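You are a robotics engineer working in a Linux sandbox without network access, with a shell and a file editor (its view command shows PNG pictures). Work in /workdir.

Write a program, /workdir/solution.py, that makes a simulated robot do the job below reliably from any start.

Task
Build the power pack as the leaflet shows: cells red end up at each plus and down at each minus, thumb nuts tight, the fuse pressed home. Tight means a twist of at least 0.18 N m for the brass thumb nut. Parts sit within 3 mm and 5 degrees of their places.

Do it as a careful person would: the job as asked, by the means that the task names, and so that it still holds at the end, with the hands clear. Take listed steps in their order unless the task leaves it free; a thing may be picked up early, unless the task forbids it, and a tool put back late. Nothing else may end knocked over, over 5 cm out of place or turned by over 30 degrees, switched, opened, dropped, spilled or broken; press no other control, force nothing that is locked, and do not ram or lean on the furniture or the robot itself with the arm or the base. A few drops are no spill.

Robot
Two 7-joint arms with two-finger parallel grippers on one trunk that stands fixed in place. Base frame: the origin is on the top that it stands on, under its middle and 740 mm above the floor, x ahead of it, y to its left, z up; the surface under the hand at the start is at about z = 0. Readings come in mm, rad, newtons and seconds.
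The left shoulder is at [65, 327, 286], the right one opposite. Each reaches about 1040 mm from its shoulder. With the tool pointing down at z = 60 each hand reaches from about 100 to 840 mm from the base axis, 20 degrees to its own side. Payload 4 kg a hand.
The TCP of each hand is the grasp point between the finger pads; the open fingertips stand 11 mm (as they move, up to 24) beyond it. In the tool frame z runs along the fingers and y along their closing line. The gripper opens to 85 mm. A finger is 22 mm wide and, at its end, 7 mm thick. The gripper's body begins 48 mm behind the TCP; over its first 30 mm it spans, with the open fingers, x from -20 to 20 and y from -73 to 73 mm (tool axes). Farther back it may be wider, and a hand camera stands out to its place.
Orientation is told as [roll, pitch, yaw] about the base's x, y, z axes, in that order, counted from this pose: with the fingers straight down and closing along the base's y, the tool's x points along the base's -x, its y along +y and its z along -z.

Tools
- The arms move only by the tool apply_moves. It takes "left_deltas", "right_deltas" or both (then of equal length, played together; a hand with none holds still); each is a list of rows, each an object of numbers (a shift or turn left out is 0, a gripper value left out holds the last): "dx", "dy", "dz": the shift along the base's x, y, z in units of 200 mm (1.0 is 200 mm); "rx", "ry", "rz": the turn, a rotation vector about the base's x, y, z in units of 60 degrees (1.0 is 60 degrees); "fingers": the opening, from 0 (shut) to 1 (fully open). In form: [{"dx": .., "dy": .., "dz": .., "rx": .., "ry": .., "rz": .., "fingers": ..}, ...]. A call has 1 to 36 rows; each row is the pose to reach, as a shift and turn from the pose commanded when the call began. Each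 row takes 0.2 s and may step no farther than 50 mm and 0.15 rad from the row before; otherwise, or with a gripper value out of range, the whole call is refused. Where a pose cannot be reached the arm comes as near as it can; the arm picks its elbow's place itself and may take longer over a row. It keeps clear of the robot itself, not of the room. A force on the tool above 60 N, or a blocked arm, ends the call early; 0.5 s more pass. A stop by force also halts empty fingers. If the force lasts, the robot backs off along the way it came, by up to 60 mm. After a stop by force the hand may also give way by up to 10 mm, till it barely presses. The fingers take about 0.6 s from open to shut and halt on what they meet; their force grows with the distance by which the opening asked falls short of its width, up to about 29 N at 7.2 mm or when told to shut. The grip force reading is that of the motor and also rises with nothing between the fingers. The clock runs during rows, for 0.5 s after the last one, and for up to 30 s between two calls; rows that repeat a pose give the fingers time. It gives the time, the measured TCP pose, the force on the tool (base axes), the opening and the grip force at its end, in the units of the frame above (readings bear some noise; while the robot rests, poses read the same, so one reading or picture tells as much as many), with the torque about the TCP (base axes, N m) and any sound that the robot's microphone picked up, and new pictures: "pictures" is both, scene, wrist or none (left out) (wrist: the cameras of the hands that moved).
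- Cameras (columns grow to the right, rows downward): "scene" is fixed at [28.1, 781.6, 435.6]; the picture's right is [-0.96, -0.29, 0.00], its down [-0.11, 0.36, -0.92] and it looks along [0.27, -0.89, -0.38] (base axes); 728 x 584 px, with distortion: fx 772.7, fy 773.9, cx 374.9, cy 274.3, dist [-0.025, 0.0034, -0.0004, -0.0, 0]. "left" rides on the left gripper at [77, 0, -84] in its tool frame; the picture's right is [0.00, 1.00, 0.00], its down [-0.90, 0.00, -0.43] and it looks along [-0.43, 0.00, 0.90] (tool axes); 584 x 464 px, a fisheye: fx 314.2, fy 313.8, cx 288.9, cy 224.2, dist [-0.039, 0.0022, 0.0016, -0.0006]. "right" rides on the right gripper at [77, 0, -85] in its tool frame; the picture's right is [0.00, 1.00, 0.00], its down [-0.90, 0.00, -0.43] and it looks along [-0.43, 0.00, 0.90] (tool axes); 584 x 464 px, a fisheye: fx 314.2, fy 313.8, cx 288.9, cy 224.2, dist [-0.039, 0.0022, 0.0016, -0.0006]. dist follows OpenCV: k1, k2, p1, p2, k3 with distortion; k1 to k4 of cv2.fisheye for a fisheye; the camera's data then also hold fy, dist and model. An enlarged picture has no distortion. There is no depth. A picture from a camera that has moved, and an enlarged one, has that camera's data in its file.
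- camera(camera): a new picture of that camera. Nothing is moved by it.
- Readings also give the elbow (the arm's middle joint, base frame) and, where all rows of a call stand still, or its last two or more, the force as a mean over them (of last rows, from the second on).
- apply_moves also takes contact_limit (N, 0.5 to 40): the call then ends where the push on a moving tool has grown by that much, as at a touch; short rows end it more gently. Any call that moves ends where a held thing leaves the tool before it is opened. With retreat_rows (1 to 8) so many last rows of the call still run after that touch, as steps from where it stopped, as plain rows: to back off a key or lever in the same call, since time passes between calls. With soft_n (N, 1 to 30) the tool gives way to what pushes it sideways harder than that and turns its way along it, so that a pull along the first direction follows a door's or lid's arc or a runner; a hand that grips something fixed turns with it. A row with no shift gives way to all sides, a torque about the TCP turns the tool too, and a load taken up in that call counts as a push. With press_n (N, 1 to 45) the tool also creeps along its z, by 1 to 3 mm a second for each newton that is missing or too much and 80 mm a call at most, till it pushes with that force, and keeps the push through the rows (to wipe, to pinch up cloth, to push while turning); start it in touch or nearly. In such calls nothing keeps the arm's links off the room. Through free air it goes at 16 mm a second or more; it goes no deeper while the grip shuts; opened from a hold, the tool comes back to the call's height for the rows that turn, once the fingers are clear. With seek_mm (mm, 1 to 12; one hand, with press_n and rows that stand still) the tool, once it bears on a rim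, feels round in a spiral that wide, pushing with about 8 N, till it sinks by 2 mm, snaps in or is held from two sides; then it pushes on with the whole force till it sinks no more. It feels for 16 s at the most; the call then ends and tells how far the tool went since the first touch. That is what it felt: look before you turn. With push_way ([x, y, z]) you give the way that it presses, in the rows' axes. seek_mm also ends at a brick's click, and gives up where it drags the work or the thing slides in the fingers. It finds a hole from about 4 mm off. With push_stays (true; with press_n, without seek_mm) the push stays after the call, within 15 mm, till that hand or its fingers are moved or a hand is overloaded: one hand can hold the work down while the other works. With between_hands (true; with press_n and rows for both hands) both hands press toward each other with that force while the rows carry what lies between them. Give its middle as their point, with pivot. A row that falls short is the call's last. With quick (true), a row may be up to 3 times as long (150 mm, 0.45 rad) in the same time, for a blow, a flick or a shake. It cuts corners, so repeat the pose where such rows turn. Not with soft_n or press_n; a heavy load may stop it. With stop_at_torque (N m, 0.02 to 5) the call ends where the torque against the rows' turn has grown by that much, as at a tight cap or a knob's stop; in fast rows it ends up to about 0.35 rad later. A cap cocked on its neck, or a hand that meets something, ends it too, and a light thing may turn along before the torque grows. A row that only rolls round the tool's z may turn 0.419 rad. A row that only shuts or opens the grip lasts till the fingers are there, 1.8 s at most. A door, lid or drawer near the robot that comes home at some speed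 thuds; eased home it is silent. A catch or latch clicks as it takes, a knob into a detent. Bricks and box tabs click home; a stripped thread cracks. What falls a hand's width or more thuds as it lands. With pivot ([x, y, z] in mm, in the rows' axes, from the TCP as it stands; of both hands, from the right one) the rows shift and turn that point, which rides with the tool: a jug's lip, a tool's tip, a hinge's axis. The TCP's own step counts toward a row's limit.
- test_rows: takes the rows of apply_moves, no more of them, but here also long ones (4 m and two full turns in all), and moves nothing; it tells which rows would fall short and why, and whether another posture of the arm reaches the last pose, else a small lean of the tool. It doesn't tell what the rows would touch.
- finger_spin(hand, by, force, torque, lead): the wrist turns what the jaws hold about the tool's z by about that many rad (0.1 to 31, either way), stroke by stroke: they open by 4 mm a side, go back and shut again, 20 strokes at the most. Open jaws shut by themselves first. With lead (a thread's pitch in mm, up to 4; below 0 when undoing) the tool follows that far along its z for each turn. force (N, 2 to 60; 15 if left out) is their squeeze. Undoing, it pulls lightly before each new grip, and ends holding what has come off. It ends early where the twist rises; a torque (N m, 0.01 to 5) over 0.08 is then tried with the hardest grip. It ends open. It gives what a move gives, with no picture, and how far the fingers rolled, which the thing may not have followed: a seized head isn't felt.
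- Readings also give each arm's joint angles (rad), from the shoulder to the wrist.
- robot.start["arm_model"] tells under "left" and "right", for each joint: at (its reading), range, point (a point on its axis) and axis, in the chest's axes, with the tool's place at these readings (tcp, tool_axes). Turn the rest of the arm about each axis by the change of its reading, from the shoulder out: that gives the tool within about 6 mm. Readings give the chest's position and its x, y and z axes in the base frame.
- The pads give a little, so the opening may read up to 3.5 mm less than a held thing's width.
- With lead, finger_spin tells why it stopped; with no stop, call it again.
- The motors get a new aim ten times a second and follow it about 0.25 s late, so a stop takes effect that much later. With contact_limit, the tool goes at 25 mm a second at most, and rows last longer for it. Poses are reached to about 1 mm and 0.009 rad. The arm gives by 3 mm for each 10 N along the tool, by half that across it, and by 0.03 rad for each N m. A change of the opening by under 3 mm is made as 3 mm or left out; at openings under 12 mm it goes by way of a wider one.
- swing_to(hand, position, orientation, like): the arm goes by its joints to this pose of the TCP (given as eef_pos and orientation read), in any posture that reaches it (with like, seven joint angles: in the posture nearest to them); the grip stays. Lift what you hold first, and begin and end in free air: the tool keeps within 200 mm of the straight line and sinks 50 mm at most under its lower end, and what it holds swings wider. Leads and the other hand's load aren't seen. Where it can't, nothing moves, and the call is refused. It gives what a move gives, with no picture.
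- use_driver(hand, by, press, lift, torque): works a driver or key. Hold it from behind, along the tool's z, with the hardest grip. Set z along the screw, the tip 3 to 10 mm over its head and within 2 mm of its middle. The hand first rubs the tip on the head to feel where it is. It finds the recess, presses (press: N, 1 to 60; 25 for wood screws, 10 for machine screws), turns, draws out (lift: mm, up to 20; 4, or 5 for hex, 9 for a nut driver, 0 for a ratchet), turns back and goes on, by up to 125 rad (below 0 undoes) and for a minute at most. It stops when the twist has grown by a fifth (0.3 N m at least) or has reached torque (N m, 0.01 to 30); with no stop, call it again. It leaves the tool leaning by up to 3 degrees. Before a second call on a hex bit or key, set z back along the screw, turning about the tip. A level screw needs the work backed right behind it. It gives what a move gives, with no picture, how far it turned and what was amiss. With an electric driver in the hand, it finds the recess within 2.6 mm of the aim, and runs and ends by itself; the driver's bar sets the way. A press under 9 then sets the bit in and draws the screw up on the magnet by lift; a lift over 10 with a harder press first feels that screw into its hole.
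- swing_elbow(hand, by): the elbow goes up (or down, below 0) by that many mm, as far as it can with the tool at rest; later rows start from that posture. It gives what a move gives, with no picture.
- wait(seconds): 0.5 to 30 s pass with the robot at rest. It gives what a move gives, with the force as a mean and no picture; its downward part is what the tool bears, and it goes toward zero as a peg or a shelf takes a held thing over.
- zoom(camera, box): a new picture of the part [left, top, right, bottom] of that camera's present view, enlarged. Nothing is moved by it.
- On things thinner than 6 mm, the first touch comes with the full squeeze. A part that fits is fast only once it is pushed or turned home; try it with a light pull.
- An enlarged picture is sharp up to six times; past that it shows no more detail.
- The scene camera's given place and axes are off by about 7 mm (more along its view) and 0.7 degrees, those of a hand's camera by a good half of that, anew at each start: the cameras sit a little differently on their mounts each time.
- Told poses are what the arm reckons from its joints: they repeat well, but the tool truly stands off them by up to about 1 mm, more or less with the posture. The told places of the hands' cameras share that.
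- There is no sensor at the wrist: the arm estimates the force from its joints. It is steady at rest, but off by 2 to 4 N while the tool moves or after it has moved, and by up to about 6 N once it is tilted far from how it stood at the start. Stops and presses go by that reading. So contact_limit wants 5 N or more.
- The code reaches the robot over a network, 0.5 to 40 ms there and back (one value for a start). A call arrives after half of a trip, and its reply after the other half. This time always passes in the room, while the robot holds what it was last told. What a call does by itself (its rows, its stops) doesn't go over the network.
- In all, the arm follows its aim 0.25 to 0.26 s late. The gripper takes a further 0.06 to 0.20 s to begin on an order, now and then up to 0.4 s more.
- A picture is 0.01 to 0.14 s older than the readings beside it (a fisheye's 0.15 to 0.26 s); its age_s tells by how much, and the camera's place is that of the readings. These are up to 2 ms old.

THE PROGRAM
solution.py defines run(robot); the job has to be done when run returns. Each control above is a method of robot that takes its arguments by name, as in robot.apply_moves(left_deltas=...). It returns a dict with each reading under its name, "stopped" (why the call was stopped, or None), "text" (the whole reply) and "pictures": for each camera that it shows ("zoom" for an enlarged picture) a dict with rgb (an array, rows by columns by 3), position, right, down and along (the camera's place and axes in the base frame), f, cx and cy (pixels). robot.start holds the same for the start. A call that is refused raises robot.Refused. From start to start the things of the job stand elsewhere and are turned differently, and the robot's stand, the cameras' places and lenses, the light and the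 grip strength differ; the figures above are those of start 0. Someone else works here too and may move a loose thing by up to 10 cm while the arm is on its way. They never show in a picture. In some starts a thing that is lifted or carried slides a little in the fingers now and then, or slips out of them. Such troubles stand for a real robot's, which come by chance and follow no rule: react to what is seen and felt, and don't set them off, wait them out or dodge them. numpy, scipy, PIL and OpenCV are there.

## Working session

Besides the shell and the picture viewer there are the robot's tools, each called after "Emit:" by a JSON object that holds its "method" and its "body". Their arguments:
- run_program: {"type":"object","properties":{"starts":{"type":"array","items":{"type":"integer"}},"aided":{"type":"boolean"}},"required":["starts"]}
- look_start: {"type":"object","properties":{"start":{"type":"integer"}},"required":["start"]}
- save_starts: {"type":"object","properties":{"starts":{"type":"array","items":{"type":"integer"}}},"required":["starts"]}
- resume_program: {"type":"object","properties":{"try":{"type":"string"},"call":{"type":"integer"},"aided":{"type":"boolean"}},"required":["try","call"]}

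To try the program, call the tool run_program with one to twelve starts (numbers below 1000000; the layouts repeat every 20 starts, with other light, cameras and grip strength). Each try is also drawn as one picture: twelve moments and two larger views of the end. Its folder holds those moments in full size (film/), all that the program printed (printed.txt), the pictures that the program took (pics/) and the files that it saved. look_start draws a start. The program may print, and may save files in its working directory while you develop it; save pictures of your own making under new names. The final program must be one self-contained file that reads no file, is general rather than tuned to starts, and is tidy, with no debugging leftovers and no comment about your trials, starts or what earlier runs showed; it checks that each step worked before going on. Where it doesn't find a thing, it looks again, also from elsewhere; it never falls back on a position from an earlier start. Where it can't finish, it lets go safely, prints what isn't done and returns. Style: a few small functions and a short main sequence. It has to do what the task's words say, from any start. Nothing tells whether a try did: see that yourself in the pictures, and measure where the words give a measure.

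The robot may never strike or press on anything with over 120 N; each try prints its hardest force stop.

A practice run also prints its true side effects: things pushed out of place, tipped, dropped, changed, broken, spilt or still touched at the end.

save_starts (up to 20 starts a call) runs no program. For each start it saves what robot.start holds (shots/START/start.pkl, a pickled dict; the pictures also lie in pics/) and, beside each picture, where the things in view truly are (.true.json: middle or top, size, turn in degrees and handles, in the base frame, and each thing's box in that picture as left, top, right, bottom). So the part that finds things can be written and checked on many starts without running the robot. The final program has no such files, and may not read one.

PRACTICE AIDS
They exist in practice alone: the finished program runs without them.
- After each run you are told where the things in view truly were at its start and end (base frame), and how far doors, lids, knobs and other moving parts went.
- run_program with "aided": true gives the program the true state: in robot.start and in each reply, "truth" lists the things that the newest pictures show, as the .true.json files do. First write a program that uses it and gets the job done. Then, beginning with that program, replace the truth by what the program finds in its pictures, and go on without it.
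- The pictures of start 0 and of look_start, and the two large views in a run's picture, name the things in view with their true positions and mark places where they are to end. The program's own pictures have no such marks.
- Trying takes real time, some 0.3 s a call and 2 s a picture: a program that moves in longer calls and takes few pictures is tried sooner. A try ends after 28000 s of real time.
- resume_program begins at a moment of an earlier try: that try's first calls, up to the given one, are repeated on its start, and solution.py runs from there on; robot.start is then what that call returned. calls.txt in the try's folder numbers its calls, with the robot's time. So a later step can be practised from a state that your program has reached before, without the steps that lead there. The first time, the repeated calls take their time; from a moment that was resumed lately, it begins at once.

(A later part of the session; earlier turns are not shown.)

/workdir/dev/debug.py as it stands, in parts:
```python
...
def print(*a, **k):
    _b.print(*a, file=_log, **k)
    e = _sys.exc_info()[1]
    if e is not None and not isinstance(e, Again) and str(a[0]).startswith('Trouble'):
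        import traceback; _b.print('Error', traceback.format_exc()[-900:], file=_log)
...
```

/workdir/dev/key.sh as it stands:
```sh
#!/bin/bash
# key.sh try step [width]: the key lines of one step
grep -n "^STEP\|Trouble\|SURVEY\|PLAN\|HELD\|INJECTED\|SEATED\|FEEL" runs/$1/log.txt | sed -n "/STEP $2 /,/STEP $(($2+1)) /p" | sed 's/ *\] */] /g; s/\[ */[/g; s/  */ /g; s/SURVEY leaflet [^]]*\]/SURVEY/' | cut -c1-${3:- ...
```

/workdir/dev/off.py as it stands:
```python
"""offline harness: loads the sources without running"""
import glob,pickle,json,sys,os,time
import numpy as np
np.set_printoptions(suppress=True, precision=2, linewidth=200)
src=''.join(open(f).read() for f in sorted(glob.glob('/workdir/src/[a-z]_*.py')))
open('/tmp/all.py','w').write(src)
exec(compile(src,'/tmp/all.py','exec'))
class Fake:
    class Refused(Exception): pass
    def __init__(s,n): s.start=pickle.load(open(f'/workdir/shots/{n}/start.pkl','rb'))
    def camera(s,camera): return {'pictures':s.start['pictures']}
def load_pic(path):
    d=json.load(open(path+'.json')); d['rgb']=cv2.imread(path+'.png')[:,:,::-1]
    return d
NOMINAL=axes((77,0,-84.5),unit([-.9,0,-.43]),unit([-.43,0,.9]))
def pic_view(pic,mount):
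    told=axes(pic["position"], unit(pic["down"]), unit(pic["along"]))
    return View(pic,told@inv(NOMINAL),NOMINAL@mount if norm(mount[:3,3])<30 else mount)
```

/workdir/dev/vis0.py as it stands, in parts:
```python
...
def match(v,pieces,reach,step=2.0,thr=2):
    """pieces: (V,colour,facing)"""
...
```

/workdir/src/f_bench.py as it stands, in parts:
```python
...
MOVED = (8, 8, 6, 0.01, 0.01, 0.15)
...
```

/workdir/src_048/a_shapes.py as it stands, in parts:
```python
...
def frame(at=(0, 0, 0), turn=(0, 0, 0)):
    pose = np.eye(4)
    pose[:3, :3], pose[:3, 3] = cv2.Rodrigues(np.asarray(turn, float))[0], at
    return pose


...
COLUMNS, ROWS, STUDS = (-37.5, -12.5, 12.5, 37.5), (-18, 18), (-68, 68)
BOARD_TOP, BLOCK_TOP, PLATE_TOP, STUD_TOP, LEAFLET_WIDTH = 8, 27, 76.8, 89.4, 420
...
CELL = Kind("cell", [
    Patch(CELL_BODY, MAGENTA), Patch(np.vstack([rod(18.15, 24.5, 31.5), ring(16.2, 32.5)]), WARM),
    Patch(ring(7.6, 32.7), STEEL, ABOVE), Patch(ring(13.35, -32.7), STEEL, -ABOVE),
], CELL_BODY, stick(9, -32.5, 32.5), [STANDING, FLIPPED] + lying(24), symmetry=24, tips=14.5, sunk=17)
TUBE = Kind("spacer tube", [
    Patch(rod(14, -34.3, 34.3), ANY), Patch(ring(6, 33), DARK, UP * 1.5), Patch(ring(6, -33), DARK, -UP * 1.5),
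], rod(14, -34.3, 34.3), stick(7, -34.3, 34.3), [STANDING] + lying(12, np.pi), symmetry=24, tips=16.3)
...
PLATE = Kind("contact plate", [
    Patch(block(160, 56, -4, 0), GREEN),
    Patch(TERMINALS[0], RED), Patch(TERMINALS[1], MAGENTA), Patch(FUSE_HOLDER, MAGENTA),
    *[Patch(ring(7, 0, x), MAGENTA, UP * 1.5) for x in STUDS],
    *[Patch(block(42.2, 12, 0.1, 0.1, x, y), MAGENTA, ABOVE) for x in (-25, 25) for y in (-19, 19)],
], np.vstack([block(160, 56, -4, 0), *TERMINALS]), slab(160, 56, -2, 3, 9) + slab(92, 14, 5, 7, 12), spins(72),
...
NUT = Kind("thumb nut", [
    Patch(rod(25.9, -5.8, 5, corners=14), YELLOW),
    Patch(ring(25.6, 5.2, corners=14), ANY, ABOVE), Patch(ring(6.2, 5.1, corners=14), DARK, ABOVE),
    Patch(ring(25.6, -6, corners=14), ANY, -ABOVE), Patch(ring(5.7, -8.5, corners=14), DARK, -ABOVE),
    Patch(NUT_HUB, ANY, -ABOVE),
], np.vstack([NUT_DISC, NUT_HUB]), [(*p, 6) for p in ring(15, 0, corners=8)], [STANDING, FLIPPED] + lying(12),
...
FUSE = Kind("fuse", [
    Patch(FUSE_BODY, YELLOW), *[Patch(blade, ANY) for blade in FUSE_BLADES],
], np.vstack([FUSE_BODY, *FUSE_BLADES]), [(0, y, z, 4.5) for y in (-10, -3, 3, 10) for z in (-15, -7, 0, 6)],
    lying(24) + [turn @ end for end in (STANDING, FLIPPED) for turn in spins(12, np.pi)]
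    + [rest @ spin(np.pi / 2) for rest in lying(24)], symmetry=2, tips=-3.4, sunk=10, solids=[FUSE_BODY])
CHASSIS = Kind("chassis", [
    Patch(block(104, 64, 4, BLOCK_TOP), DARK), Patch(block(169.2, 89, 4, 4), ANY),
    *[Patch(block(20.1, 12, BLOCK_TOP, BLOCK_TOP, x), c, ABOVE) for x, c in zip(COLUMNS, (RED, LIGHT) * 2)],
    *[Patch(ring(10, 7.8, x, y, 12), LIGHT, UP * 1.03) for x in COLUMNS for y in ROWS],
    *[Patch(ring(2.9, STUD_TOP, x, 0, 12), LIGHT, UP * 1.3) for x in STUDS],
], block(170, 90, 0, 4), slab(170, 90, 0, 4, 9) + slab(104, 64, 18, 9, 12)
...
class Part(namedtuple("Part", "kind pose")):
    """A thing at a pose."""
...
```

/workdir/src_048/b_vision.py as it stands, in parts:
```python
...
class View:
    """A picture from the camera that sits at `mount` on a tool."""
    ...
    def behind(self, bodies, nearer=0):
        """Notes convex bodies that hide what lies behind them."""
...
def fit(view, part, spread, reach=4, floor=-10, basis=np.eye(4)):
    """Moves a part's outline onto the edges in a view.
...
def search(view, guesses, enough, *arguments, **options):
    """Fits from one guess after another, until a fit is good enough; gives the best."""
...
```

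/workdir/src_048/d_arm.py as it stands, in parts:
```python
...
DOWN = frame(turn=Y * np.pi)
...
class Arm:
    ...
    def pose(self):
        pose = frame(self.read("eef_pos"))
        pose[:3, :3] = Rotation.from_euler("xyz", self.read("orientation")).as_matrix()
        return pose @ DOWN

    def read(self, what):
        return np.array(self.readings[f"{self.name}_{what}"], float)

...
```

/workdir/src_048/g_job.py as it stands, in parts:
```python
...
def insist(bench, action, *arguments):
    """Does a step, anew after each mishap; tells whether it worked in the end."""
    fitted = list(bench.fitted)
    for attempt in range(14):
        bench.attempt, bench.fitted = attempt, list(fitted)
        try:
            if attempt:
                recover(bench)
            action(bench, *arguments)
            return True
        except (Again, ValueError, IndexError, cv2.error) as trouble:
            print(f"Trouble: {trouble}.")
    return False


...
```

Emit:
{"method": "run_program", "body": {"starts": [204,205,206,209,212,213,214,215,216,217,218,219], "aided": true}}

```text
start 204: the program ran to its end; ended at 1998 s after 802 calls; force stops 0; side effects: none; picture: runs/049_start204/film.png
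truly, at the start (base frame, mm): power pack chassis middle [221.0, -39.0, 45.0], turned 168.0 degrees; pack cell middle [213.0, 261.0, 41.0], turned 16.0 degrees; pack cell middle [265.0, 196.0, 41.0], turned -86.0 degrees; pack cell middle [310.0, 270.0, 41.0], turned -86.0 degrees; pack cell middle [315.0, 200.0, 41.0], turned -86.0 degrees; pack cell middle [360.0, 273.0, 41.0], turned -86.0 degrees; pack cell middle [365.0, 204.0, 41.0], turned -86.0 degrees; pack cell middle [410.0, 277.0, 41.0], turned -86.0 degrees; pack cell middle [415.0, 207.0, 41.0], turned -86.0 degrees; contact plate middle [412.0, -271.0, 28.0], turned -91.0 degrees; spacer tube middle [318.0, -219.0, 42.0], turned -91.0 degrees; spacer tube middle [316.0, -319.0, 42.0], turned -91.0 degrees; brass thumb nut middle [202.0, -138.0, 9.0], turned -52.0 degrees; brass thumb nut middle [201.0, -374.0, 16.0], turned -93.0 degrees; yellow fuse middle [187.0, -214.0, 13.0], turned 111.0 degrees; power pack leaflet middle [610.0, -10.0, 133.0], turned -90.0 degrees
truly, at the end (base frame, mm): power pack chassis middle [223.0, -38.0, 45.0], turned 166.0 degrees; pack cell middle [206.0, -53.0, 40.0], turned -10.0 degrees; pack cell middle [231.0, -59.0, 40.0], turned -70.0 degrees; pack cell middle [191.0, -12.0, 40.0], turned -118.0 degrees; pack cell middle [181.0, -47.0, 40.0], turned 39.0 degrees; pack cell middle [255.0, -65.0, 40.0], turned -130.0 degrees; pack cell middle [215.0, -18.0, 40.0], turned -102.0 degrees; pack cell middle [239.0, -24.0, 40.0], turned -35.0 degrees; pack cell middle [263.0, -30.0, 40.0], turned -59.0 degrees; contact plate middle [223.0, -38.0, 81.0], turned 165.0 degrees; spacer tube middle [289.0, -55.0, 38.0], turned -91.0 degrees; spacer tube middle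 [156.0, -21.0, 38.0], turned -170.0 degrees; brass thumb nut middle [157.0, -22.0, 84.0], turned -41.0 degrees; brass thumb nut middle [289.0, -55.0, 84.0], turned -166.0 degrees; yellow fuse middle [223.0, -38.0, 93.0], turned 166.0 degrees; blue work shirt middle [296.0, 641.0, 41.0], its own corners (two of the hem, then the upper outer ends) [[340.0, 776.0, 2.0], [314.0, 640.0, 1.0], [220.0, 726.0, 3.0], [374.0, 710.0, 1.0]], the middle of its top edge [288.0, 502.0, 9.0], 13% lying open

start 205: the program ran to its end; ended at 1351 s after 736 calls; force stops 0; side effects: none; picture: runs/049_start205/film.png
truly, at the start (base frame, mm): power pack chassis middle [329.0, -46.0, 45.0], turned 77.0 degrees; pack cell middle [256.0, 238.0, 41.0], turned -92.0 degrees; pack cell middle [254.0, 168.0, 41.0], turned -92.0 degrees; pack cell middle [306.0, 237.0, 41.0], turned -92.0 degrees; pack cell middle [304.0, 167.0, 41.0], turned -92.0 degrees; pack cell middle [356.0, 236.0, 41.0], turned -92.0 degrees; pack cell middle [354.0, 166.0, 41.0], turned -92.0 degrees; pack cell middle [406.0, 234.0, 41.0], turned -92.0 degrees; pack cell middle [469.0, 142.0, 41.0], turned -90.0 degrees; contact plate middle [429.0, -295.0, 28.0], turned -88.0 degrees; spacer tube middle [332.0, -249.0, 42.0], turned -88.0 degrees; spacer tube middle [336.0, -349.0, 42.0], turned -88.0 degrees; brass thumb nut middle [242.0, -232.0, 16.0], turned -88.0 degrees; brass thumb nut middle [197.0, -360.0, 16.0], turned 21.0 degrees; yellow fuse middle [232.0, -271.0, 13.0], turned -164.0 degrees; power pack leaflet middle [616.0, -79.0, 133.0], turned -90.0 degrees
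truly, at the end (base frame, mm): power pack chassis middle [331.0, -46.0, 45.0], turned 79.0 degrees; pack cell middle [317.0, -30.0, 40.0], turned -88.0 degrees; pack cell middle [356.0, -12.0, 40.0], turned -90.0 degrees; pack cell middle [321.0, -5.0, 40.0], turned 69.0 degrees; pack cell middle [311.0, -55.0, 40.0], turned 4.0 degrees; pack cell middle [307.0, -79.0, 40.0], turned -42.0 degrees; pack cell middle [352.0, -37.0, 40.0], turned -89.0 degrees; pack cell middle [347.0, -62.0, 40.0], turned 25.0 degrees; pack cell middle [342.0, -86.0, 40.0], turned -84.0 degrees; contact plate middle [429.0, -295.0, 28.0], turned -88.0 degrees; spacer tube middle [319.0, -113.0, 38.0], turned -78.0 degrees; spacer tube middle [440.0, -3.0, 34.0], turned -35.0 degrees; brass thumb nut middle [242.0, -232.0, 16.0], turned -88.0 degrees; brass thumb nut middle [197.0, -360.0, 16.0], turned 21.0 degrees; yellow fuse middle [232.0, -271.0, 13.0], turned -164.0 degrees; blue work shirt middle [296.0, 591.0, 41.0], its own corners (two of the hem, then the upper outer ends) [[340.0, 726.0, 2.0], [314.0, 590.0, 1.0], [220.0, 676.0, 3.0], [374.0, 660.0, 1.0]], the middle of its top edge [288.0, 452.0, 9.0], 13% lying open

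start 206: the program ran to its end; ended at 1652 s after 767 calls; force stops 0; side effects: none; picture: runs/049_start206/film.png
truly, at the start (base frame, mm): power pack chassis middle [206.0, -45.0, 45.0], turned -33.0 degrees; pack cell middle [212.0, 292.0, 41.0], turned -89.0 degrees; pack cell middle [213.0, 222.0, 41.0], turned -89.0 degrees; pack cell middle [262.0, 292.0, 41.0], turned -89.0 degrees; pack cell middle [263.0, 222.0, 41.0], turned -89.0 degrees; pack cell middle [312.0, 293.0, 41.0], turned -89.0 degrees; pack cell middle [313.0, 223.0, 41.0], turned -89.0 degrees; pack cell middle [362.0, 293.0, 41.0], turned -89.0 degrees; pack cell middle [363.0, 223.0, 41.0], turned -89.0 degrees; contact plate middle [380.0, -266.0, 28.0], turned -90.0 degrees; spacer tube middle [285.0, -216.0, 42.0], turned -90.0 degrees; spacer tube middle [285.0, -316.0, 42.0], turned -90.0 degrees; brass thumb nut middle [143.0, -167.0, 16.0], turned 32.0 degrees; brass thumb nut middle [195.0, -336.0, 16.0], turned -90.0 degrees; yellow fuse middle [195.0, -266.0, 24.0], turned -90.0 degrees; power pack leaflet middle [560.0, -10.0, 133.0], turned -90.0 degrees
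truly, at the end (base frame, mm): power pack chassis middle [205.0, -44.0, 45.0], turned -35.0 degrees; pack cell middle [226.0, -37.0, 40.0], turned -113.0 degrees; pack cell middle [247.0, -51.0, 40.0], turned -93.0 degrees; pack cell middle [205.0, -22.0, 40.0], turned -88.0 degrees; pack cell middle [185.0, -8.0, 40.0], turned 144.0 degrees; contact plate middle [206.0, -44.0, 81.0], turned -35.0 degrees; spacer tube middle [261.0, -83.0, 38.0], turned 154.0 degrees; spacer tube middle [149.0, -5.0, 38.0], turned -5.0 degrees; brass thumb nut middle [261.0, -83.0, 84.0], turned -55.0 degrees; brass thumb nut middle [149.0, -5.0, 84.0], turned -130.0 degrees; yellow fuse middle [206.0, -45.0, 93.0], turned -35.0 degrees; blue work shirt middle [246.0, 641.0, 41.0], its own corners (two of the hem, then the upper outer ends) [[290.0, 776.0, 2.0], [264.0, 640.0, 1.0], [170.0, 726.0, 3.0], [324.0, 710.0, 1.0]], the middle of its top edge [238.0, 502.0, 9.0], 13% lying open

start 209: the program ran to its end; ended at 2326 s after 995 calls; force stops 0; side effects: none; picture: runs/049_start209/film.png
truly, at the start (base frame, mm): power pack chassis middle [304.0, 20.0, 45.0], turned 34.0 degrees; pack cell middle [262.0, 306.0, 41.0], turned -94.0 degrees; pack cell middle [257.0, 236.0, 41.0], turned -94.0 degrees; pack cell middle [312.0, 302.0, 41.0], turned -94.0 degrees; pack cell middle [307.0, 232.0, 41.0], turned -94.0 degrees; pack cell middle [362.0, 299.0, 41.0], turned -94.0 degrees; pack cell middle [357.0, 229.0, 41.0], turned -94.0 degrees; pack cell middle [412.0, 295.0, 41.0], turned -94.0 degrees; pack cell middle [460.0, 206.0, 41.0], turned 32.0 degrees; contact plate middle [408.0, -265.0, 28.0], turned -89.0 degrees; spacer tube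 middle [312.0, -217.0, 42.0], turned -89.0 degrees; spacer tube middle [314.0, -317.0, 42.0], turned -89.0 degrees; brass thumb nut middle [210.0, -223.0, 16.0], turned -61.0 degrees; brass thumb nut middle [196.0, -366.0, 16.0], turned 27.0 degrees; yellow fuse middle [190.0, -263.0, 13.0], turned 29.0 degrees; power pack leaflet middle [610.0, -10.0, 133.0], turned -90.0 degrees
truly, at the end (base frame, mm): power pack chassis middle [305.0, 19.0, 45.0], turned 32.0 degrees; pack cell middle [306.0, 40.0, 40.0], turned -91.0 degrees; pack cell middle [285.0, 28.0, 40.0], turned -88.0 degrees; pack cell middle [327.0, 54.0, 40.0], turned -89.0 degrees; pack cell middle [264.0, 14.0, 40.0], turned -135.0 degrees; contact plate middle [305.0, 19.0, 81.0], turned 31.0 degrees; spacer tube middle [363.0, 54.0, 38.0], turned -72.0 degrees; spacer tube middle [247.0, -17.0, 38.0], turned -111.0 degrees; brass thumb nut middle [363.0, 55.0, 84.0], turned 154.0 degrees; brass thumb nut middle [247.0, -17.0, 84.0], turned -10.0 degrees; yellow fuse middle [305.0, 19.0, 93.0], turned -149.0 degrees; blue work shirt middle [296.0, 640.0, 41.0], its own corners (two of the hem, then the upper outer ends) [[340.0, 776.0, 2.0], [314.0, 640.0, 1.0], [220.0, 726.0, 3.0], [374.0, 710.0, 1.0]], the middle of its top edge [288.0, 502.0, 9.0], 13% lying open

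start 212: the program ran to its end; ended at 1024 s after 657 calls; force stops 0; side effects: none; picture: runs/049_start212/film.png
truly, at the start (base frame, mm): power pack chassis middle [286.0, 50.0, 45.0], turned 89.0 degrees; pack cell middle [210.0, 308.0, 41.0], turned -148.0 degrees; pack cell middle [252.0, 250.0, 41.0], turned -89.0 degrees; pack cell middle [301.0, 321.0, 41.0], turned -89.0 degrees; pack cell middle [302.0, 251.0, 41.0], turned -89.0 degrees; pack cell middle [351.0, 322.0, 41.0], turned -89.0 degrees; pack cell middle [352.0, 252.0, 41.0], turned -89.0 degrees; pack cell middle [401.0, 323.0, 41.0], turned -89.0 degrees; pack cell middle [402.0, 253.0, 41.0], turned -89.0 degrees; contact plate middle [418.0, -213.0, 28.0], turned -88.0 degrees; spacer tube middle [321.0, -167.0, 42.0], turned -88.0 degrees; spacer tube middle [325.0, -267.0, 42.0], turned -88.0 degrees; brass thumb nut middle [234.0, -105.0, 16.0], turned -8.0 degrees; brass thumb nut middle [244.0, -265.0, 16.0], turned 20.0 degrees; yellow fuse middle [204.0, -185.0, 13.0], turned 142.0 degrees; power pack leaflet middle [598.0, 57.0, 133.0], turned -88.0 degrees
truly, at the end (base frame, mm): power pack chassis middle [289.0, 49.0, 45.0], turned 91.0 degrees; pack cell middle [271.0, 61.0, 40.0], turned -146.0 degrees; pack cell middle [270.0, 86.0, 40.0], turned -89.0 degrees; pack cell middle [307.0, 87.0, 40.0], turned -90.0 degrees; pack cell middle [271.0, 36.0, 40.0], turned -122.0 degrees; pack cell middle [307.0, 62.0, 40.0], turned -134.0 degrees; pack cell middle [271.0, 11.0, 40.0], turned -70.0 degrees; pack cell middle [307.0, 37.0, 40.0], turned -76.0 degrees; pack cell middle [308.0, 12.0, 40.0], turned -89.0 degrees; contact plate middle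 [418.0, -213.0, 28.0], turned -88.0 degrees; spacer tube middle [400.0, -20.0, 34.0], turned -108.0 degrees; spacer tube middle [291.0, -19.0, 38.0], turned -64.0 degrees; brass thumb nut middle [234.0, -105.0, 16.0], turned -8.0 degrees; brass thumb nut middle [244.0, -265.0, 16.0], turned 20.0 degrees; yellow fuse middle [204.0, -185.0, 13.0], turned 142.0 degrees; blue work shirt middle [296.0, 691.0, 41.0], its own corners (two of the hem, then the upper outer ends) [[340.0, 826.0, 2.0], [314.0, 690.0, 1.0], [220.0, 776.0, 3.0], [374.0, 760.0, 1.0]], the middle of its top edge [288.0, 552.0, 9.0], 13% lying open

start 213: the program ran to its end; ended at 2088 s after 869 calls; force stops 0; side effects: none; picture: runs/049_start213/film.png
truly, at the start (base frame, mm): power pack chassis middle [216.0, -3.0, 45.0], turned -126.0 degrees; pack cell middle [261.0, 270.0, 41.0], turned -89.0 degrees; pack cell middle [263.0, 200.0, 41.0], turned -89.0 degrees; pack cell middle [311.0, 271.0, 41.0], turned -89.0 degrees; pack cell middle [313.0, 201.0, 41.0], turned -89.0 degrees; pack cell middle [361.0, 272.0, 41.0], turned -89.0 degrees; pack cell middle [363.0, 202.0, 41.0], turned -89.0 degrees; pack cell middle [411.0, 273.0, 41.0], turned -89.0 degrees; pack cell middle [413.0, 203.0, 41.0], turned -89.0 degrees; contact plate middle [420.0, -249.0, 28.0], turned -86.0 degrees; spacer tube middle [322.0, -206.0, 42.0], turned -86.0 degrees; spacer tube middle [329.0, -306.0, 42.0], turned -86.0 degrees; brass thumb nut middle [193.0, -183.0, 16.0], turned 165.0 degrees; brass thumb nut middle [214.0, -342.0, 16.0], turned 111.0 degrees; yellow fuse middle [201.0, -245.0, 13.0], turned 106.0 degrees; power pack leaflet middle [618.0, -20.0, 133.0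], turned -90.0 degrees
truly, at the end (base frame, mm): power pack chassis middle [216.0, -5.0, 45.0], turned -129.0 degrees; contact plate middle [215.0, -5.0, 81.0], turned -130.0 degrees; spacer tube middle [259.0, 48.0, 38.0], turned -87.0 degrees; spacer tube middle [173.0, -57.0, 38.0], turned -91.0 degrees; brass thumb nut middle [174.0, -58.0, 84.0], turned 133.0 degrees; brass thumb nut middle [259.0, 48.0, 84.0], turned 81.0 degrees; yellow fuse middle [216.0, -5.0, 93.0], turned 50.0 degrees; blue work shirt middle [296.0, 641.0, 41.0], its own corners (two of the hem, then the upper outer ends) [[340.0, 776.0, 2.0], [314.0, 640.0, 1.0], [220.0, 726.0, 3.0], [374.0, 710.0, 1.0]], the middle of its top edge [288.0, 502.0, 9.0], 13% lying open

start 214: the program ran to its end; ended at 1646 s after 758 calls; force stops 0; side effects: none; picture: runs/049_start214/film.png
truly, at the start (base frame, mm): power pack chassis middle [339.0, -94.0, 45.0], turned 5.0 degrees; pack cell middle [261.0, 248.0, 41.0], turned -92.0 degrees; pack cell middle [258.0, 178.0, 41.0], turned -92.0 degrees; pack cell middle [311.0, 246.0, 41.0], turned -92.0 degrees; pack cell middle [308.0, 176.0, 41.0], turned -92.0 degrees; pack cell middle [361.0, 244.0, 41.0], turned -92.0 degrees; pack cell middle [358.0, 174.0, 41.0], turned -92.0 degrees; pack cell middle [411.0, 242.0, 41.0], turned -92.0 degrees; pack cell middle [408.0, 173.0, 41.0], turned -92.0 degrees; contact plate middle [426.0, -304.0, 28.0], turned -91.0 degrees; spacer tube middle [331.0, -253.0, 42.0], turned -91.0 degrees; spacer tube middle [330.0, -353.0, 42.0], turned -91.0 degrees; brass thumb nut middle [217.0, -255.0, 16.0], turned 167.0 degrees; brass thumb nut middle [213.0, -412.0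, 16.0], turned 173.0 degrees; yellow fuse middle [207.0, -310.0, 13.0], turned -146.0 degrees; power pack leaflet middle [610.0, -60.0, 133.0], turned -90.0 degrees
truly, at the end (base frame, mm): power pack chassis middle [340.0, -96.0, 45.0], turned 3.0 degrees; pack cell middle [352.0, -78.0, 40.0], turned -87.0 degrees; pack cell middle [327.0, -79.0, 40.0], turned -95.0 degrees; pack cell middle [377.0, -76.0, 40.0], turned -95.0 degrees; pack cell middle [379.0, -112.0, 40.0], turned -89.0 degrees; pack cell middle [354.0, -114.0, 40.0], turned -84.0 degrees; pack cell middle [302.0, -80.0, 40.0], turned -60.0 degrees; pack cell middle [329.0, -115.0, 40.0], turned -28.0 degrees; pack cell middle [303.0, -116.0, 40.0], turned -131.0 degrees; contact plate middle [341.0, -97.0, 81.0], turned 3.0 degrees; spacer tube middle [408.0, -93.0, 38.0], turned -136.0 degrees; spacer tube middle [273.0, -100.0, 38.0], turned -87.0 degrees; brass thumb nut middle [272.0, -99.0, 84.0], turned 130.0 degrees; brass thumb nut middle [408.0, -92.0, 84.0], turned -91.0 degrees; yellow fuse middle [342.0, -97.0, 93.0], turned 3.0 degrees; blue work shirt middle [296.0, 590.0, 41.0], its own corners (two of the hem, then the upper outer ends) [[340.0, 726.0, 2.0], [314.0, 590.0, 1.0], [220.0, 676.0, 3.0], [374.0, 660.0, 1.0]], the middle of its top edge [288.0, 452.0, 9.0], 13% lying open

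start 215: the program ran to its end; ended at 1766 s after 831 calls; force stops 0; side effects: none; picture: runs/049_start215/film.png
truly, at the start (base frame, mm): power pack chassis middle [317.0, 56.0, 45.0], turned 95.0 degrees; pack cell middle [257.0, 342.0, 41.0], turned -90.0 degrees; pack cell middle [257.0, 272.0, 41.0], turned -90.0 degrees; pack cell middle [307.0, 342.0, 41.0], turned -90.0 degrees; pack cell middle [307.0, 272.0, 41.0], turned -90.0 degrees; pack cell middle [357.0, 342.0, 41.0], turned -90.0 degrees; pack cell middle [357.0, 272.0, 41.0], turned -90.0 degrees; pack cell middle [407.0, 342.0, 41.0], turned -90.0 degrees; pack cell middle [475.0, 260.0, 41.0], turned 156.0 degrees; contact plate middle [427.0, -230.0, 28.0], turned -94.0 degrees; spacer tube middle [335.0, -174.0, 42.0], turned -94.0 degrees; spacer tube middle [328.0, -274.0, 42.0], turned -94.0 degrees; brass thumb nut middle [247.0, -148.0, 16.0], turned -94.0 degrees; brass thumb nut middle [205.0, -318.0, 16.0], turned 15.0 degrees; yellow fuse middle [242.0, -217.0, 24.0], turned -94.0 degrees; power pack leaflet middle [605.0, 26.0, 133.0], turned -90.0 degrees
truly, at the end (base frame, mm): power pack chassis middle [317.0, 57.0, 45.0], turned 94.0 degrees; pack cell middle [298.0, 68.0, 40.0], turned -85.0 degrees; pack cell middle [300.0, 44.0, 40.0], turned -90.0 degrees; pack cell middle [301.0, 18.0, 40.0], turned 3.0 degrees; pack cell middle [296.0, 93.0, 40.0], turned 106.0 degrees; contact plate middle [317.0, 57.0, 81.0], turned 93.0 degrees; spacer tube middle [313.0, 124.0, 38.0], turned -74.0 degrees; brass thumb nut middle [312.0, 125.0, 84.0], turned -139.0 degrees; brass thumb nut middle [321.0, -11.0, 84.0], turned -43.0 degrees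; yellow fuse middle [317.0, 56.0, 93.0], turned -87.0 degrees; blue work shirt middle [296.0, 691.0, 41.0], its own corners (two of the hem, then the upper outer ends) [[340.0, 826.0, 2.0], [314.0, 690.0, 1.0], [220.0, 776.0, 3.0], [374.0, 760.0, 1.0]], the middle of its top edge [288.0, 552.0, 9.0], 13% lying open

start 216: the program ran to its end; ended at 1836 s after 802 calls; force stops 0; side effects: none; picture: runs/049_start216/film.png
truly, at the start (base frame, mm): power pack chassis middle [167.0, -30.0, 45.0], turned -137.0 degrees; pack cell middle [202.0, 295.0, 41.0], turned -86.0 degrees; pack cell middle [207.0, 225.0, 41.0], turned -86.0 degrees; pack cell middle [252.0, 298.0, 41.0], turned -86.0 degrees; pack cell middle [257.0, 228.0, 41.0], turned -86.0 degrees; pack cell middle [302.0, 301.0, 41.0], turned -86.0 degrees; pack cell middle [307.0, 231.0, 41.0], turned -86.0 degrees; pack cell middle [352.0, 304.0, 41.0], turned -86.0 degrees; pack cell middle [357.0, 234.0, 41.0], turned -86.0 degrees; contact plate middle [372.0, -283.0, 28.0], turned -87.0 degrees; spacer tube middle [275.0, -238.0, 42.0], turned -87.0 degrees; spacer tube middle [280.0, -338.0, 42.0], turned -87.0 degrees; brass thumb nut middle [146.0, -237.0, 16.0], turned -64.0 degrees; brass thumb nut middle [192.0, -337.0, 16.0], turned 74.0 degrees; yellow fuse middle [147.0, -290.0, 13.0], turned -142.0 degrees; pack parts board middle [278.0, -288.0, 14.0], turned -87.0 degrees
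truly, at the end (base frame, mm): power pack chassis middle [169.0, -30.0, 45.0], turned -139.0 degrees; pack cell middle [147.0, -24.0, 40.0], turned -57.0 degrees; pack cell middle [166.0, -8.0, 40.0], turned -6.0 degrees; pack cell middle [128.0, -41.0, 40.0], turned -105.0 degrees; pack cell middle [152.0, -68.0, 40.0], turned -76.0 degrees; pack cell middle [186.0, 8.0, 40.0], turned -62.0 degrees; pack cell middle [171.0, -52.0, 40.0], turned -21.0 degrees; contact plate middle [167.0, -30.0, 81.0], turned -139.0 degrees; spacer tube middle [220.0, 15.0, 38.0], turned -112.0 degrees; spacer tube middle [118.0, -75.0, 38.0], turned -117.0 degrees; brass thumb nut middle [117.0, -75.0, 84.0], turned -104.0 degrees; brass thumb nut middle [220.0, 14.0, 84.0], turned 23.0 degrees; yellow fuse middle [167.0, -30.0, 93.0], turned 41.0 degrees; blue work shirt middle [246.0, 641.0, 41.0], its own corners (two of the hem, then the upper outer ends) [[290.0, 776.0, 2.0], [264.0, 640.0, 1.0], [170.0, 726.0, 3.0], [324.0, 710.0, 1.0]], the middle of its top edge [238.0, 502.0, 9.0], 13% lying open

start 217: the program ran to its end; ended at 3021 s after 1164 calls; force stops 0; side effects: none; picture: runs/049_start217/film.png
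truly, at the start (base frame, mm): power pack chassis middle [241.0, 87.0, 45.0], turned -15.0 degrees; pack cell middle [141.0, 319.0, 9.0], turned 90.0 degrees; pack cell middle [260.0, 261.0, 41.0], turned -90.0 degrees; pack cell middle [310.0, 331.0, 41.0], turned -90.0 degrees; pack cell middle [310.0, 261.0, 41.0], turned -90.0 degrees; pack cell middle [360.0, 331.0, 41.0], turned -90.0 degrees; pack cell middle [360.0, 261.0, 41.0], turned -90.0 degrees; pack cell middle [410.0, 331.0, 41.0], turned -90.0 degrees; pack cell middle [410.0, 261.0, 41.0], turned -90.0 degrees; contact plate middle [424.0, -217.0, 28.0], turned -86.0 degrees; spacer tube middle [326.0, -173.0, 42.0], turned -86.0 degrees; spacer tube middle [333.0, -273.0, 42.0], turned -86.0 degrees; brass thumb nut middle [230.0, -145.0, 16.0], turned 42.0 degrees; brass thumb nut middle [248.0, -325.0, 16.0], turned 159.0 degrees; yellow fuse middle [220.0, -246.0, 13.0], turned 1.0 degrees; power pack leaflet middle [609.0, 17.0, 133.0], turned -90.0 degrees
truly, at the end (base frame, mm): power pack chassis middle [241.0, 87.0, 45.0], turned -16.0 degrees; pack cell middle [258.0, 101.0, 40.0], turned -171.0 degrees; pack cell middle [234.0, 108.0, 40.0], turned -92.0 degrees; pack cell middle [283.0, 94.0, 40.0], turned -94.0 degrees; pack cell middle [211.0, 115.0, 40.0], turned 14.0 degrees; pack cell middle [200.0, 81.0, 40.0], turned -90.0 degrees; contact plate middle [241.0, 87.0, 81.0], turned -17.0 degrees; spacer tube middle [176.0, 106.0, 38.0], turned -91.0 degrees; brass thumb nut middle [306.0, 68.0, 84.0], turned 23.0 degrees; brass thumb nut middle [176.0, 107.0, 84.0], turned 100.0 degrees; yellow fuse middle [242.0, 87.0, 93.0], turned 164.0 degrees; blue work shirt middle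 [296.0, 691.0, 41.0], its own corners (two of the hem, then the upper outer ends) [[340.0, 826.0, 2.0], [314.0, 690.0, 1.0], [220.0, 776.0, 3.0], [374.0, 760.0, 1.0]], the middle of its top edge [288.0, 552.0, 9.0], 13% lying open

start 218: the program ran to its end; ended at 1664 s after 746 calls; force stops 0; side effects: none; picture: runs/049_start218/film.png
truly, at the start (base frame, mm): power pack chassis middle [159.0, 40.0, 45.0], turned 85.0 degrees; pack cell middle [214.0, 319.0, 41.0], turned -89.0 degrees; pack cell middle [215.0, 249.0, 41.0], turned -89.0 degrees; pack cell middle [264.0, 320.0, 41.0], turned -89.0 degrees; pack cell middle [265.0, 250.0, 41.0], turned -89.0 degrees; pack cell middle [314.0, 321.0, 41.0], turned -89.0 degrees; pack cell middle [315.0, 251.0, 41.0], turned -89.0 degrees; pack cell middle [364.0, 322.0, 41.0], turned -89.0 degrees; pack cell middle [430.0, 244.0, 41.0], turned 29.0 degrees; contact plate middle [372.0, -200.0, 28.0], turned -89.0 degrees; spacer tube middle [276.0, -152.0, 42.0], turned -89.0 degrees; spacer tube middle [278.0, -252.0, 42.0], turned -89.0 degrees; brass thumb nut middle [177.0, -173.0, 16.0], turned 15.0 degrees; brass thumb nut middle [168.0, -284.0, 16.0], turned -88.0 degrees; yellow fuse middle [155.0, -243.0, 13.0], turned -89.0 degrees; power pack leaflet middle [560.0, 40.0, 133.0], turned -90.0 degrees
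truly, at the end (base frame, mm): power pack chassis middle [160.0, 39.0, 45.0], turned 82.0 degrees; pack cell middle [136.0, 4.0, 40.0], turned -67.0 degrees; pack cell middle [140.0, 29.0, 40.0], turned 67.0 degrees; pack cell middle [172.0, -1.0, 40.0], turned 33.0 degrees; contact plate middle [160.0, 40.0, 81.0], turned 81.0 degrees; spacer tube middle [169.0, 105.0, 38.0], turned -69.0 degrees; spacer tube middle [150.0, -29.0, 38.0], turned -60.0 degrees; brass thumb nut middle [150.0, -29.0, 84.0], turned -11.0 degrees; brass thumb nut middle [169.0, 106.0, 84.0], turned -179.0 degrees; yellow fuse middle [160.0, 40.0, 93.0], turned -98.0 degrees; blue work shirt middle [246.0, 691.0, 41.0], its own corners (two of the hem, then the upper outer ends) [[290.0, 826.0, 2.0], [264.0, 690.0, 1.0], [170.0, 776.0, 3.0], [324.0, 760.0, 1.0]], the middle of its top edge [238.0, 552.0, 9.0], 13% lying open

start 219: the program ran to its end; ended at 1728 s after 784 calls; force stops 0; side effects: none; picture: runs/049_start219/film.png
truly, at the start (base frame, mm): power pack chassis middle [315.0, -44.0, 45.0], turned 16.0 degrees; pack cell middle [257.0, 298.0, 41.0], turned -90.0 degrees; pack cell middle [257.0, 228.0, 41.0], turned -90.0 degrees; pack cell middle [307.0, 298.0, 41.0], turned -90.0 degrees; pack cell middle [307.0, 228.0, 41.0], turned -90.0 degrees; pack cell middle [357.0, 299.0, 41.0], turned -90.0 degrees; pack cell middle [357.0, 229.0, 41.0], turned -90.0 degrees; pack cell middle [407.0, 299.0, 41.0], turned -90.0 degrees; pack cell middle [455.0, 216.0, 41.0], turned 50.0 degrees; contact plate middle [430.0, -266.0, 28.0], turned -90.0 degrees; spacer tube middle [335.0, -216.0, 42.0], turned -90.0 degrees; spacer tube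 middle [335.0, -316.0, 42.0], turned -90.0 degrees; brass thumb nut middle [218.0, -209.0, 16.0], turned -25.0 degrees; brass thumb nut middle [205.0, -379.0, 16.0], turned -141.0 degrees; yellow fuse middle [191.0, -298.0, 13.0], turned -67.0 degrees; power pack leaflet middle [612.0, 15.0, 133.0], turned -91.0 degrees
truly, at the end (base frame, mm): power pack chassis middle [316.0, -44.0, 45.0], turned 14.0 degrees; pack cell middle [324.0, -24.0, 40.0], turned -80.0 degrees; pack cell middle [300.0, -29.0, 40.0], turned -18.0 degrees; pack cell middle [349.0, -18.0, 40.0], turned -90.0 degrees; pack cell middle [276.0, -35.0, 40.0], turned 87.0 degrees; contact plate middle [317.0, -43.0, 81.0], turned 13.0 degrees; spacer tube middle [250.0, -59.0, 38.0], turned -86.0 degrees; spacer tube middle [383.0, -28.0, 38.0], turned -91.0 degrees; brass thumb nut middle [250.0, -60.0, 84.0], turned -52.0 degrees; brass thumb nut middle [382.0, -28.0, 84.0], turned 16.0 degrees; yellow fuse middle [317.0, -44.0, 93.0], turned 13.0 degrees; blue work shirt middle [296.0, 641.0, 41.0], its own corners (two of the hem, then the upper outer ends) [[340.0, 776.0, 2.0], [314.0, 640.0, 1.0], [220.0, 726.0, 3.0], [374.0, 710.0, 1.0]], the middle of its top edge [288.0, 502.0, 9.0], 13% lying open
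```

```bash
cd /workdir; for f in runs/049_*; do echo "${f: -3} inj $(grep -c INJECTED $f/log.txt) $(grep -h 'Not done\|Error' $f/log.txt | cut -c1-60) :: $(grep -h Trouble $f/log.txt | grep -v injected | sed 's/Trouble: //; s/the //g' | cut -c1-48 | sort | uniq -c | sort -rn | awk '{$1=$1; printf "%s ", $0}')"; done; dev/key.sh 049_start205 10 140 | head -30; dev/key.sh 049_start212 10 140 | head -24
```

```text
204 inj 3  :: 1 contact plate is not in fingers as it was. 
205 inj 2 Not done: a spacer tube; a spacer tube; the contact plate; a :: 13 spacer tube does not go in. 1 right hand did not get there: stopped in row 7 ( 
206 inj 3  :: 1 fuse is not in fingers as it was. 1 fingers did not close on thumb nut. 
209 inj 2  :: 1 thumb nut is not in fingers as it was. 1 thumb nut cannot be brought to its seat. 1 fingers did not close on thumb nut. 1 fingers did not close on fuse. 1 contact plate is not in fingers as it was. 1 cell does not go in. 
212 inj 2 Not done: a spacer tube; a spacer tube; the contact plate; a :: 13 spacer tube does not go in. 1 cell is not in fingers as it was. 
213 inj 5  :: 2 thumb nut is not in fingers as it was. 1 fuse is not in fingers as it was. 1 cell is not in fingers as it was. 
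214 inj 1  :: 2 fingers did not close on fuse. 1 thumb nut does not go in. 1 spacer tube is not in fingers as it was. 
215 inj 5  :: 1 thumb nut is not in fingers as it was. 1 spacer tube is not in fingers as it was. 1 cell is not in fingers as it was. 
216 inj 3  :: 
217 inj 3  :: 3 fingers did not close on cell. 2 cell is not where it was. 1 spacer tube is not in fingers as it was. 1 fuse is not where it was. 1 fingers did not close on fuse. 1 cell is not in fingers as it was. 1 cell cannot be brought to its seat. 
218 inj 1  :: 1 no spacer tube is within reach. 1 fuse is not in fingers as it was. 1 fingers did not close on fuse. 
219 inj 2  :: 1 thumb nut is not in its seat. 1 thumb nut is not in fingers as it was. 
1439:STEP 10 clear_away real 3523
1444: FEEL left 4.7
1205:STEP 10 clear_away real 2646
1210: FEEL left 4.2
```

```bash
cd /workdir; dev/key.sh 049_start205 9 140 | head -34; dev/key.sh 049_start212 9 140 | head -24
```

```text
965:STEP 9 install spacer tube real 2896
967: PLAN spacer tube [332.5 -247.5 42.3] [314.31 -111.49 38.07] ('left', 0.18, 'lean', 0, 1) 2.4s 
987: PLAN spacer tube [331.85 -248.81 42.3] [314.31 -111.49 38.07] ('left', 0.07, 'lean', 0, 1) 4.0s 
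992: FEEL left -0.6
1009: HELD spacer tube s=0.73 d [-0.22 0.1 -0.18] turn [-0.2 0.2 0.] 
1012: INJECTED: the held thing left the tool spacer tube [314.53 -111.46 191.98] 
1013:Trouble: the left hand did not get there: injected drop.
1025:SURVEY spots 25 [('fuse', 232, -267, 0), ('thum', 197, -360, 1), ('thum', 242, -230, 1), ('spac', 337, -347, 1), ('spac', 412, -282, 0)
1026: PLAN spacer tube [337.5 -347.5 42.3] [313.86 -111.42 39.13] ('right', 1.02, 'lean', 10, 10) 9.3s 
1046: PLAN spacer tube [335.22 -349.14 42.3] [313.86 -111.42 39.13] ('right', 0.53, 'lean', 10, 10) 3.6s 
1051: FEEL left 0.1
1055: HELD spacer tube s=0.90 d [0.09 0.05 -0.02] turn [-0.1 -0. 0.] 
1059: HELD spacer tube s=0.86 d [0.03 0.01 -0.05] turn [0.1 -0. -0.] 
1063: FEEL left 70.5
1064:Trouble: the spacer tube does not go in.
1071: FEEL left 4.2
1074: PLAN spacer tube [240.08 20.48 34.54] [314.85 -111.07 38.11] ('right', 0.49, 'lean', 10, 10) 3.3s 
1094: PLAN spacer tube [240.01 20.68 34.32] [314.85 -111.07 38.11] ('right', 0.51, 'lean', 0, 0) 2.9s 
1099: FEEL left -0.4
1103: HELD spacer tube s=0.87 d [-0.29 -0.14 -0.24] turn [0.2 0.2 -0.] 
1107: HELD spacer tube s=0.88 d [0.02 -0. -0.03] turn [-0. 0. -0.] 
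1111: FEEL left 70.6
1112:Trouble: the spacer tube does not go in.
1119: HELD spacer tube s=0.79 d [-0.02 0.02 -0.05] turn [-0.1 -0. 0.] 
1123: FEEL left 70.3
1124:Trouble: the spacer tube does not go in.
1131: FEEL left 4.2
1134: PLAN spacer tube [240.19 19.14 34.54] [314.41 -111.73 38.49] ('right', 0.38, 'lean', 0, 0) 5.0s 
1154: PLAN spacer tube [240.34 18.68 34.3] [314.41 -111.73 38.49] ('right', 0.47, 'lean', 0, 0) 2.8s 
1159: FEEL left -0.5
1163: HELD spacer tube s=0.80 d [-0.11 0. -0.14] turn [-0.1 0.2 0.] 
1167: HELD spacer tube s=0.78 d [0.01 -0. -0.05] turn [0. 0. 0.] 
1171: FEEL left 71.0
1172:Trouble: the spacer tube does not go in.
718:STEP 9 install spacer tube real 1245
720: PLAN spacer tube [325. -267.5 42.3] [285.68 -17.51 38.41] ('right', 0.77, 'lean', 10, 10) 11.3s 
740: PLAN spacer tube [325.08 -267.15 42.31] [285.68 -17.51 38.41] ('right', 0.54, 'lean', 10, 10) 11.1s 
745: FEEL left -0.1
749: HELD spacer tube s=0.76 d [-0.12 -0.08 -0.14] turn [-0. 0.2 0.] 
752: INJECTED: the held thing left the tool spacer tube [286.01 -14.56 194.36] 
753:Trouble: the right hand did not get there: injected drop.
765:SURVEY spots 36 [('cont', 422, -212, 1), ('fuse', 212, -172, 1), ('thum', 245, -265, 1), ('thum', 235, -105, 1), ('spac', 322, -167, 1),
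766: PLAN spacer tube [322.5 -167.5 42.3] [285.72 -17.54 38.44] ('left', 0.06, 'lean', 0, 0) 14.5s 
786: PLAN spacer tube [321.14 -166.44 42.3] [285.72 -17.54 38.44] ('left', 0.07, 'lean', 0, 0) 8.5s 
791: FEEL left -0.5
795: HELD spacer tube s=0.91 d [-0.03 -0.15 -0.04] turn [0.2 0. 0.] 
799: HELD spacer tube s=0.87 d [0.01 0.05 -0.01] turn [0. 0. -0.] 
803: FEEL left 70.3
804:Trouble: the spacer tube does not go in.
811: FEEL left 4.3
814: PLAN spacer tube [399.91 0.51 34.55] [285.98 -17.67 38.9] ('left', 0.03, 'lean', 0, 0) 10.3s 
834: PLAN spacer tube [399.51 0.64 34.3] [285.98 -17.67 38.9] ('left', 0.06, 'lean', 0, 0) 10.8s 
839: FEEL left -0.3
843: HELD spacer tube s=0.88 d [-0.1 -0.01 -0.16] turn [0. 0.3 0.] 
847: HELD spacer tube s=0.84 d [0.05 0.01 -0.03] turn [0. -0. 0.] 
851: FEEL left 70.4
852:Trouble: the spacer tube does not go in.
859: HELD spacer tube s=0.85 d [0.02 0.07 -0.01] turn [-0.2 -0.1 0.] 
```

```bash
cd /workdir; grep -h -B1 "SEATED spacer" runs/04[129]_*/log.txt | grep "^  fit" | sed 's/.*s=\([0-9.]*\).*/\1/' | sort -n | tr '\n' ' '; echo; cat > dev/t205.py <<'E'
exec(open('/workdir/dev/off.py').read())
import re
K={k.name:k for k in (CELL,TUBE,PLATE,NUT,FUSE,CHASSIS)}
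vec=lambda s:np.array(s.split(),float)
out=[]
for D in sorted(glob.glob('runs/049_*/')):
    L=open(D+'log.txt').read().split('\n'); step=0
    pics=sorted([(int(os.path.basename(j).split('_')[0]),j[:-5],np.array(json.load(open(j))['position'])) for j in glob.glob(D+'pics/*_zoom.json')],key=lambda q:q[0]); used=0
    for i,l in enumerate(L[:-3]):
        if l.startswith('STEP'): step=int(l.split()[1])
        if step in (7,8,9) and l.startswith('  #') and re.match(r'  fit\d+ chassis',L[i+1]):
            p=re.search(r' (l|r) .* p\[(.*?)\] o\[(.*?)\]',l); tool=frame(vec(p[2])); tool[:3,:3]=Rotation.from_euler('xyz',np.radians(vec(p[3]))).as_matrix(); tool=tool@DOWN
            st=pickle.load(open(D+'step%02d.pkl'%step,'rb')); mount=st['arms'][p[1]=='r'][0]
            c=[q for q in pics if q[0]>used and norm(q[2]-(tool@mount)[:3,3])<9]
            if not c: continue
            used=c[0][0]; v=View(load_pic(c[0][1]),tool,mount); ch=Part(CHASSIS,st['chassis'][1]); f=fit(v,ch,MOVED,8)
            if f.score<.6: continue
            v.behind([Part(K[k],f.part.pose@s).body for k,s in st['fitted']])
            for x in STUDS[step==9:]:
                part=Part(TUBE,f.part.pose@frame((x,0,38.3))); g=fit(v,part,(3,3,.01,.03,.03,.2),3,BLOCK_TOP); out.append(round(float(g.score),2))
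print(len(out),sorted(out)[-25:])
E
python3 dev/t205.py; grep -n -A3 "INJECTED.*plate" runs/04[29]_*/log.txt | grep "INJECTED\|Trouble" | cut -c1-130 | sed 's/the held thing left the tool//' | head -24
```

```text
0.58 0.59 0.61 0.62 0.63 0.63 0.68 0.70 0.71 0.71 0.71 0.71 0.71 0.71 0.72 0.72 0.72 0.72 0.73 0.74 0.74 0.74 0.74 0.74 0.74 0.75 0.75 0.76 0.77 0.77 0.77 0.77 0.77 0.77 0.77 0.78 0.78 0.78 0.78 0.79 0.80 0.80 0.80 0.80 0.80 0.81 0.82 0.83 0.83 0.83 0.84 0.84 0.84 0.85 0.85 0.86 0.86 0.86 0.89 0.90 0.98 0.98 
140 [0.16, 0.16, 0.18, 0.19, 0.2, 0.2, 0.2, 0.21, 0.21, 0.27, 0.35, 0.36, 0.38, 0.38, 0.39, 0.4, 0.51, 0.52, 0.56, 0.58, 0.59, 0.6, 0.64, 0.67, 0.69]
runs/042_start120/log.txt:1121:  INJECTED:  contact plate [ 422.52 -225.08   94.52]
runs/042_start122/log.txt:781:  INJECTED:  contact plate [ 386.7  -257.65  154.08]
runs/042_start122/log.txt-782-Trouble: the right hand did not get there: injected drop.
runs/042_start126/log.txt:1042:  INJECTED:  contact plate [ 293.23 -155.23  143.1 ]
runs/042_start126/log.txt-1043-Trouble: the left hand did not get there: injected drop.
runs/042_start127/log.txt:947:  INJECTED:  contact plate [ 430.52 -313.65  141.12]
runs/042_start129/log.txt:1086:  INJECTED:  contact plate [ 372.19 -167.67  142.03]
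runs/042_start129/log.txt-1087-Trouble: the right hand did not get there: injected drop.
runs/049_start204/log.txt:1181:  INJECTED:  contact plate [ 412.85 -268.81   67.08]
runs/049_start209/log.txt:858:  INJECTED:  contact plate [ 407.66 -262.76  141.05]
runs/049_start215/log.txt:892:  INJECTED:  contact plate [372.74 -89.8  152.49]
runs/049_start215/log.txt-893-Trouble: the right hand did not get there: injected drop.
runs/049_start219/log.txt:783:  INJECTED:  contact plate [ 366.76 -143.03  150.42]
runs/049_start219/log.txt-784-Trouble: the right hand did not get there: injected drop.
```

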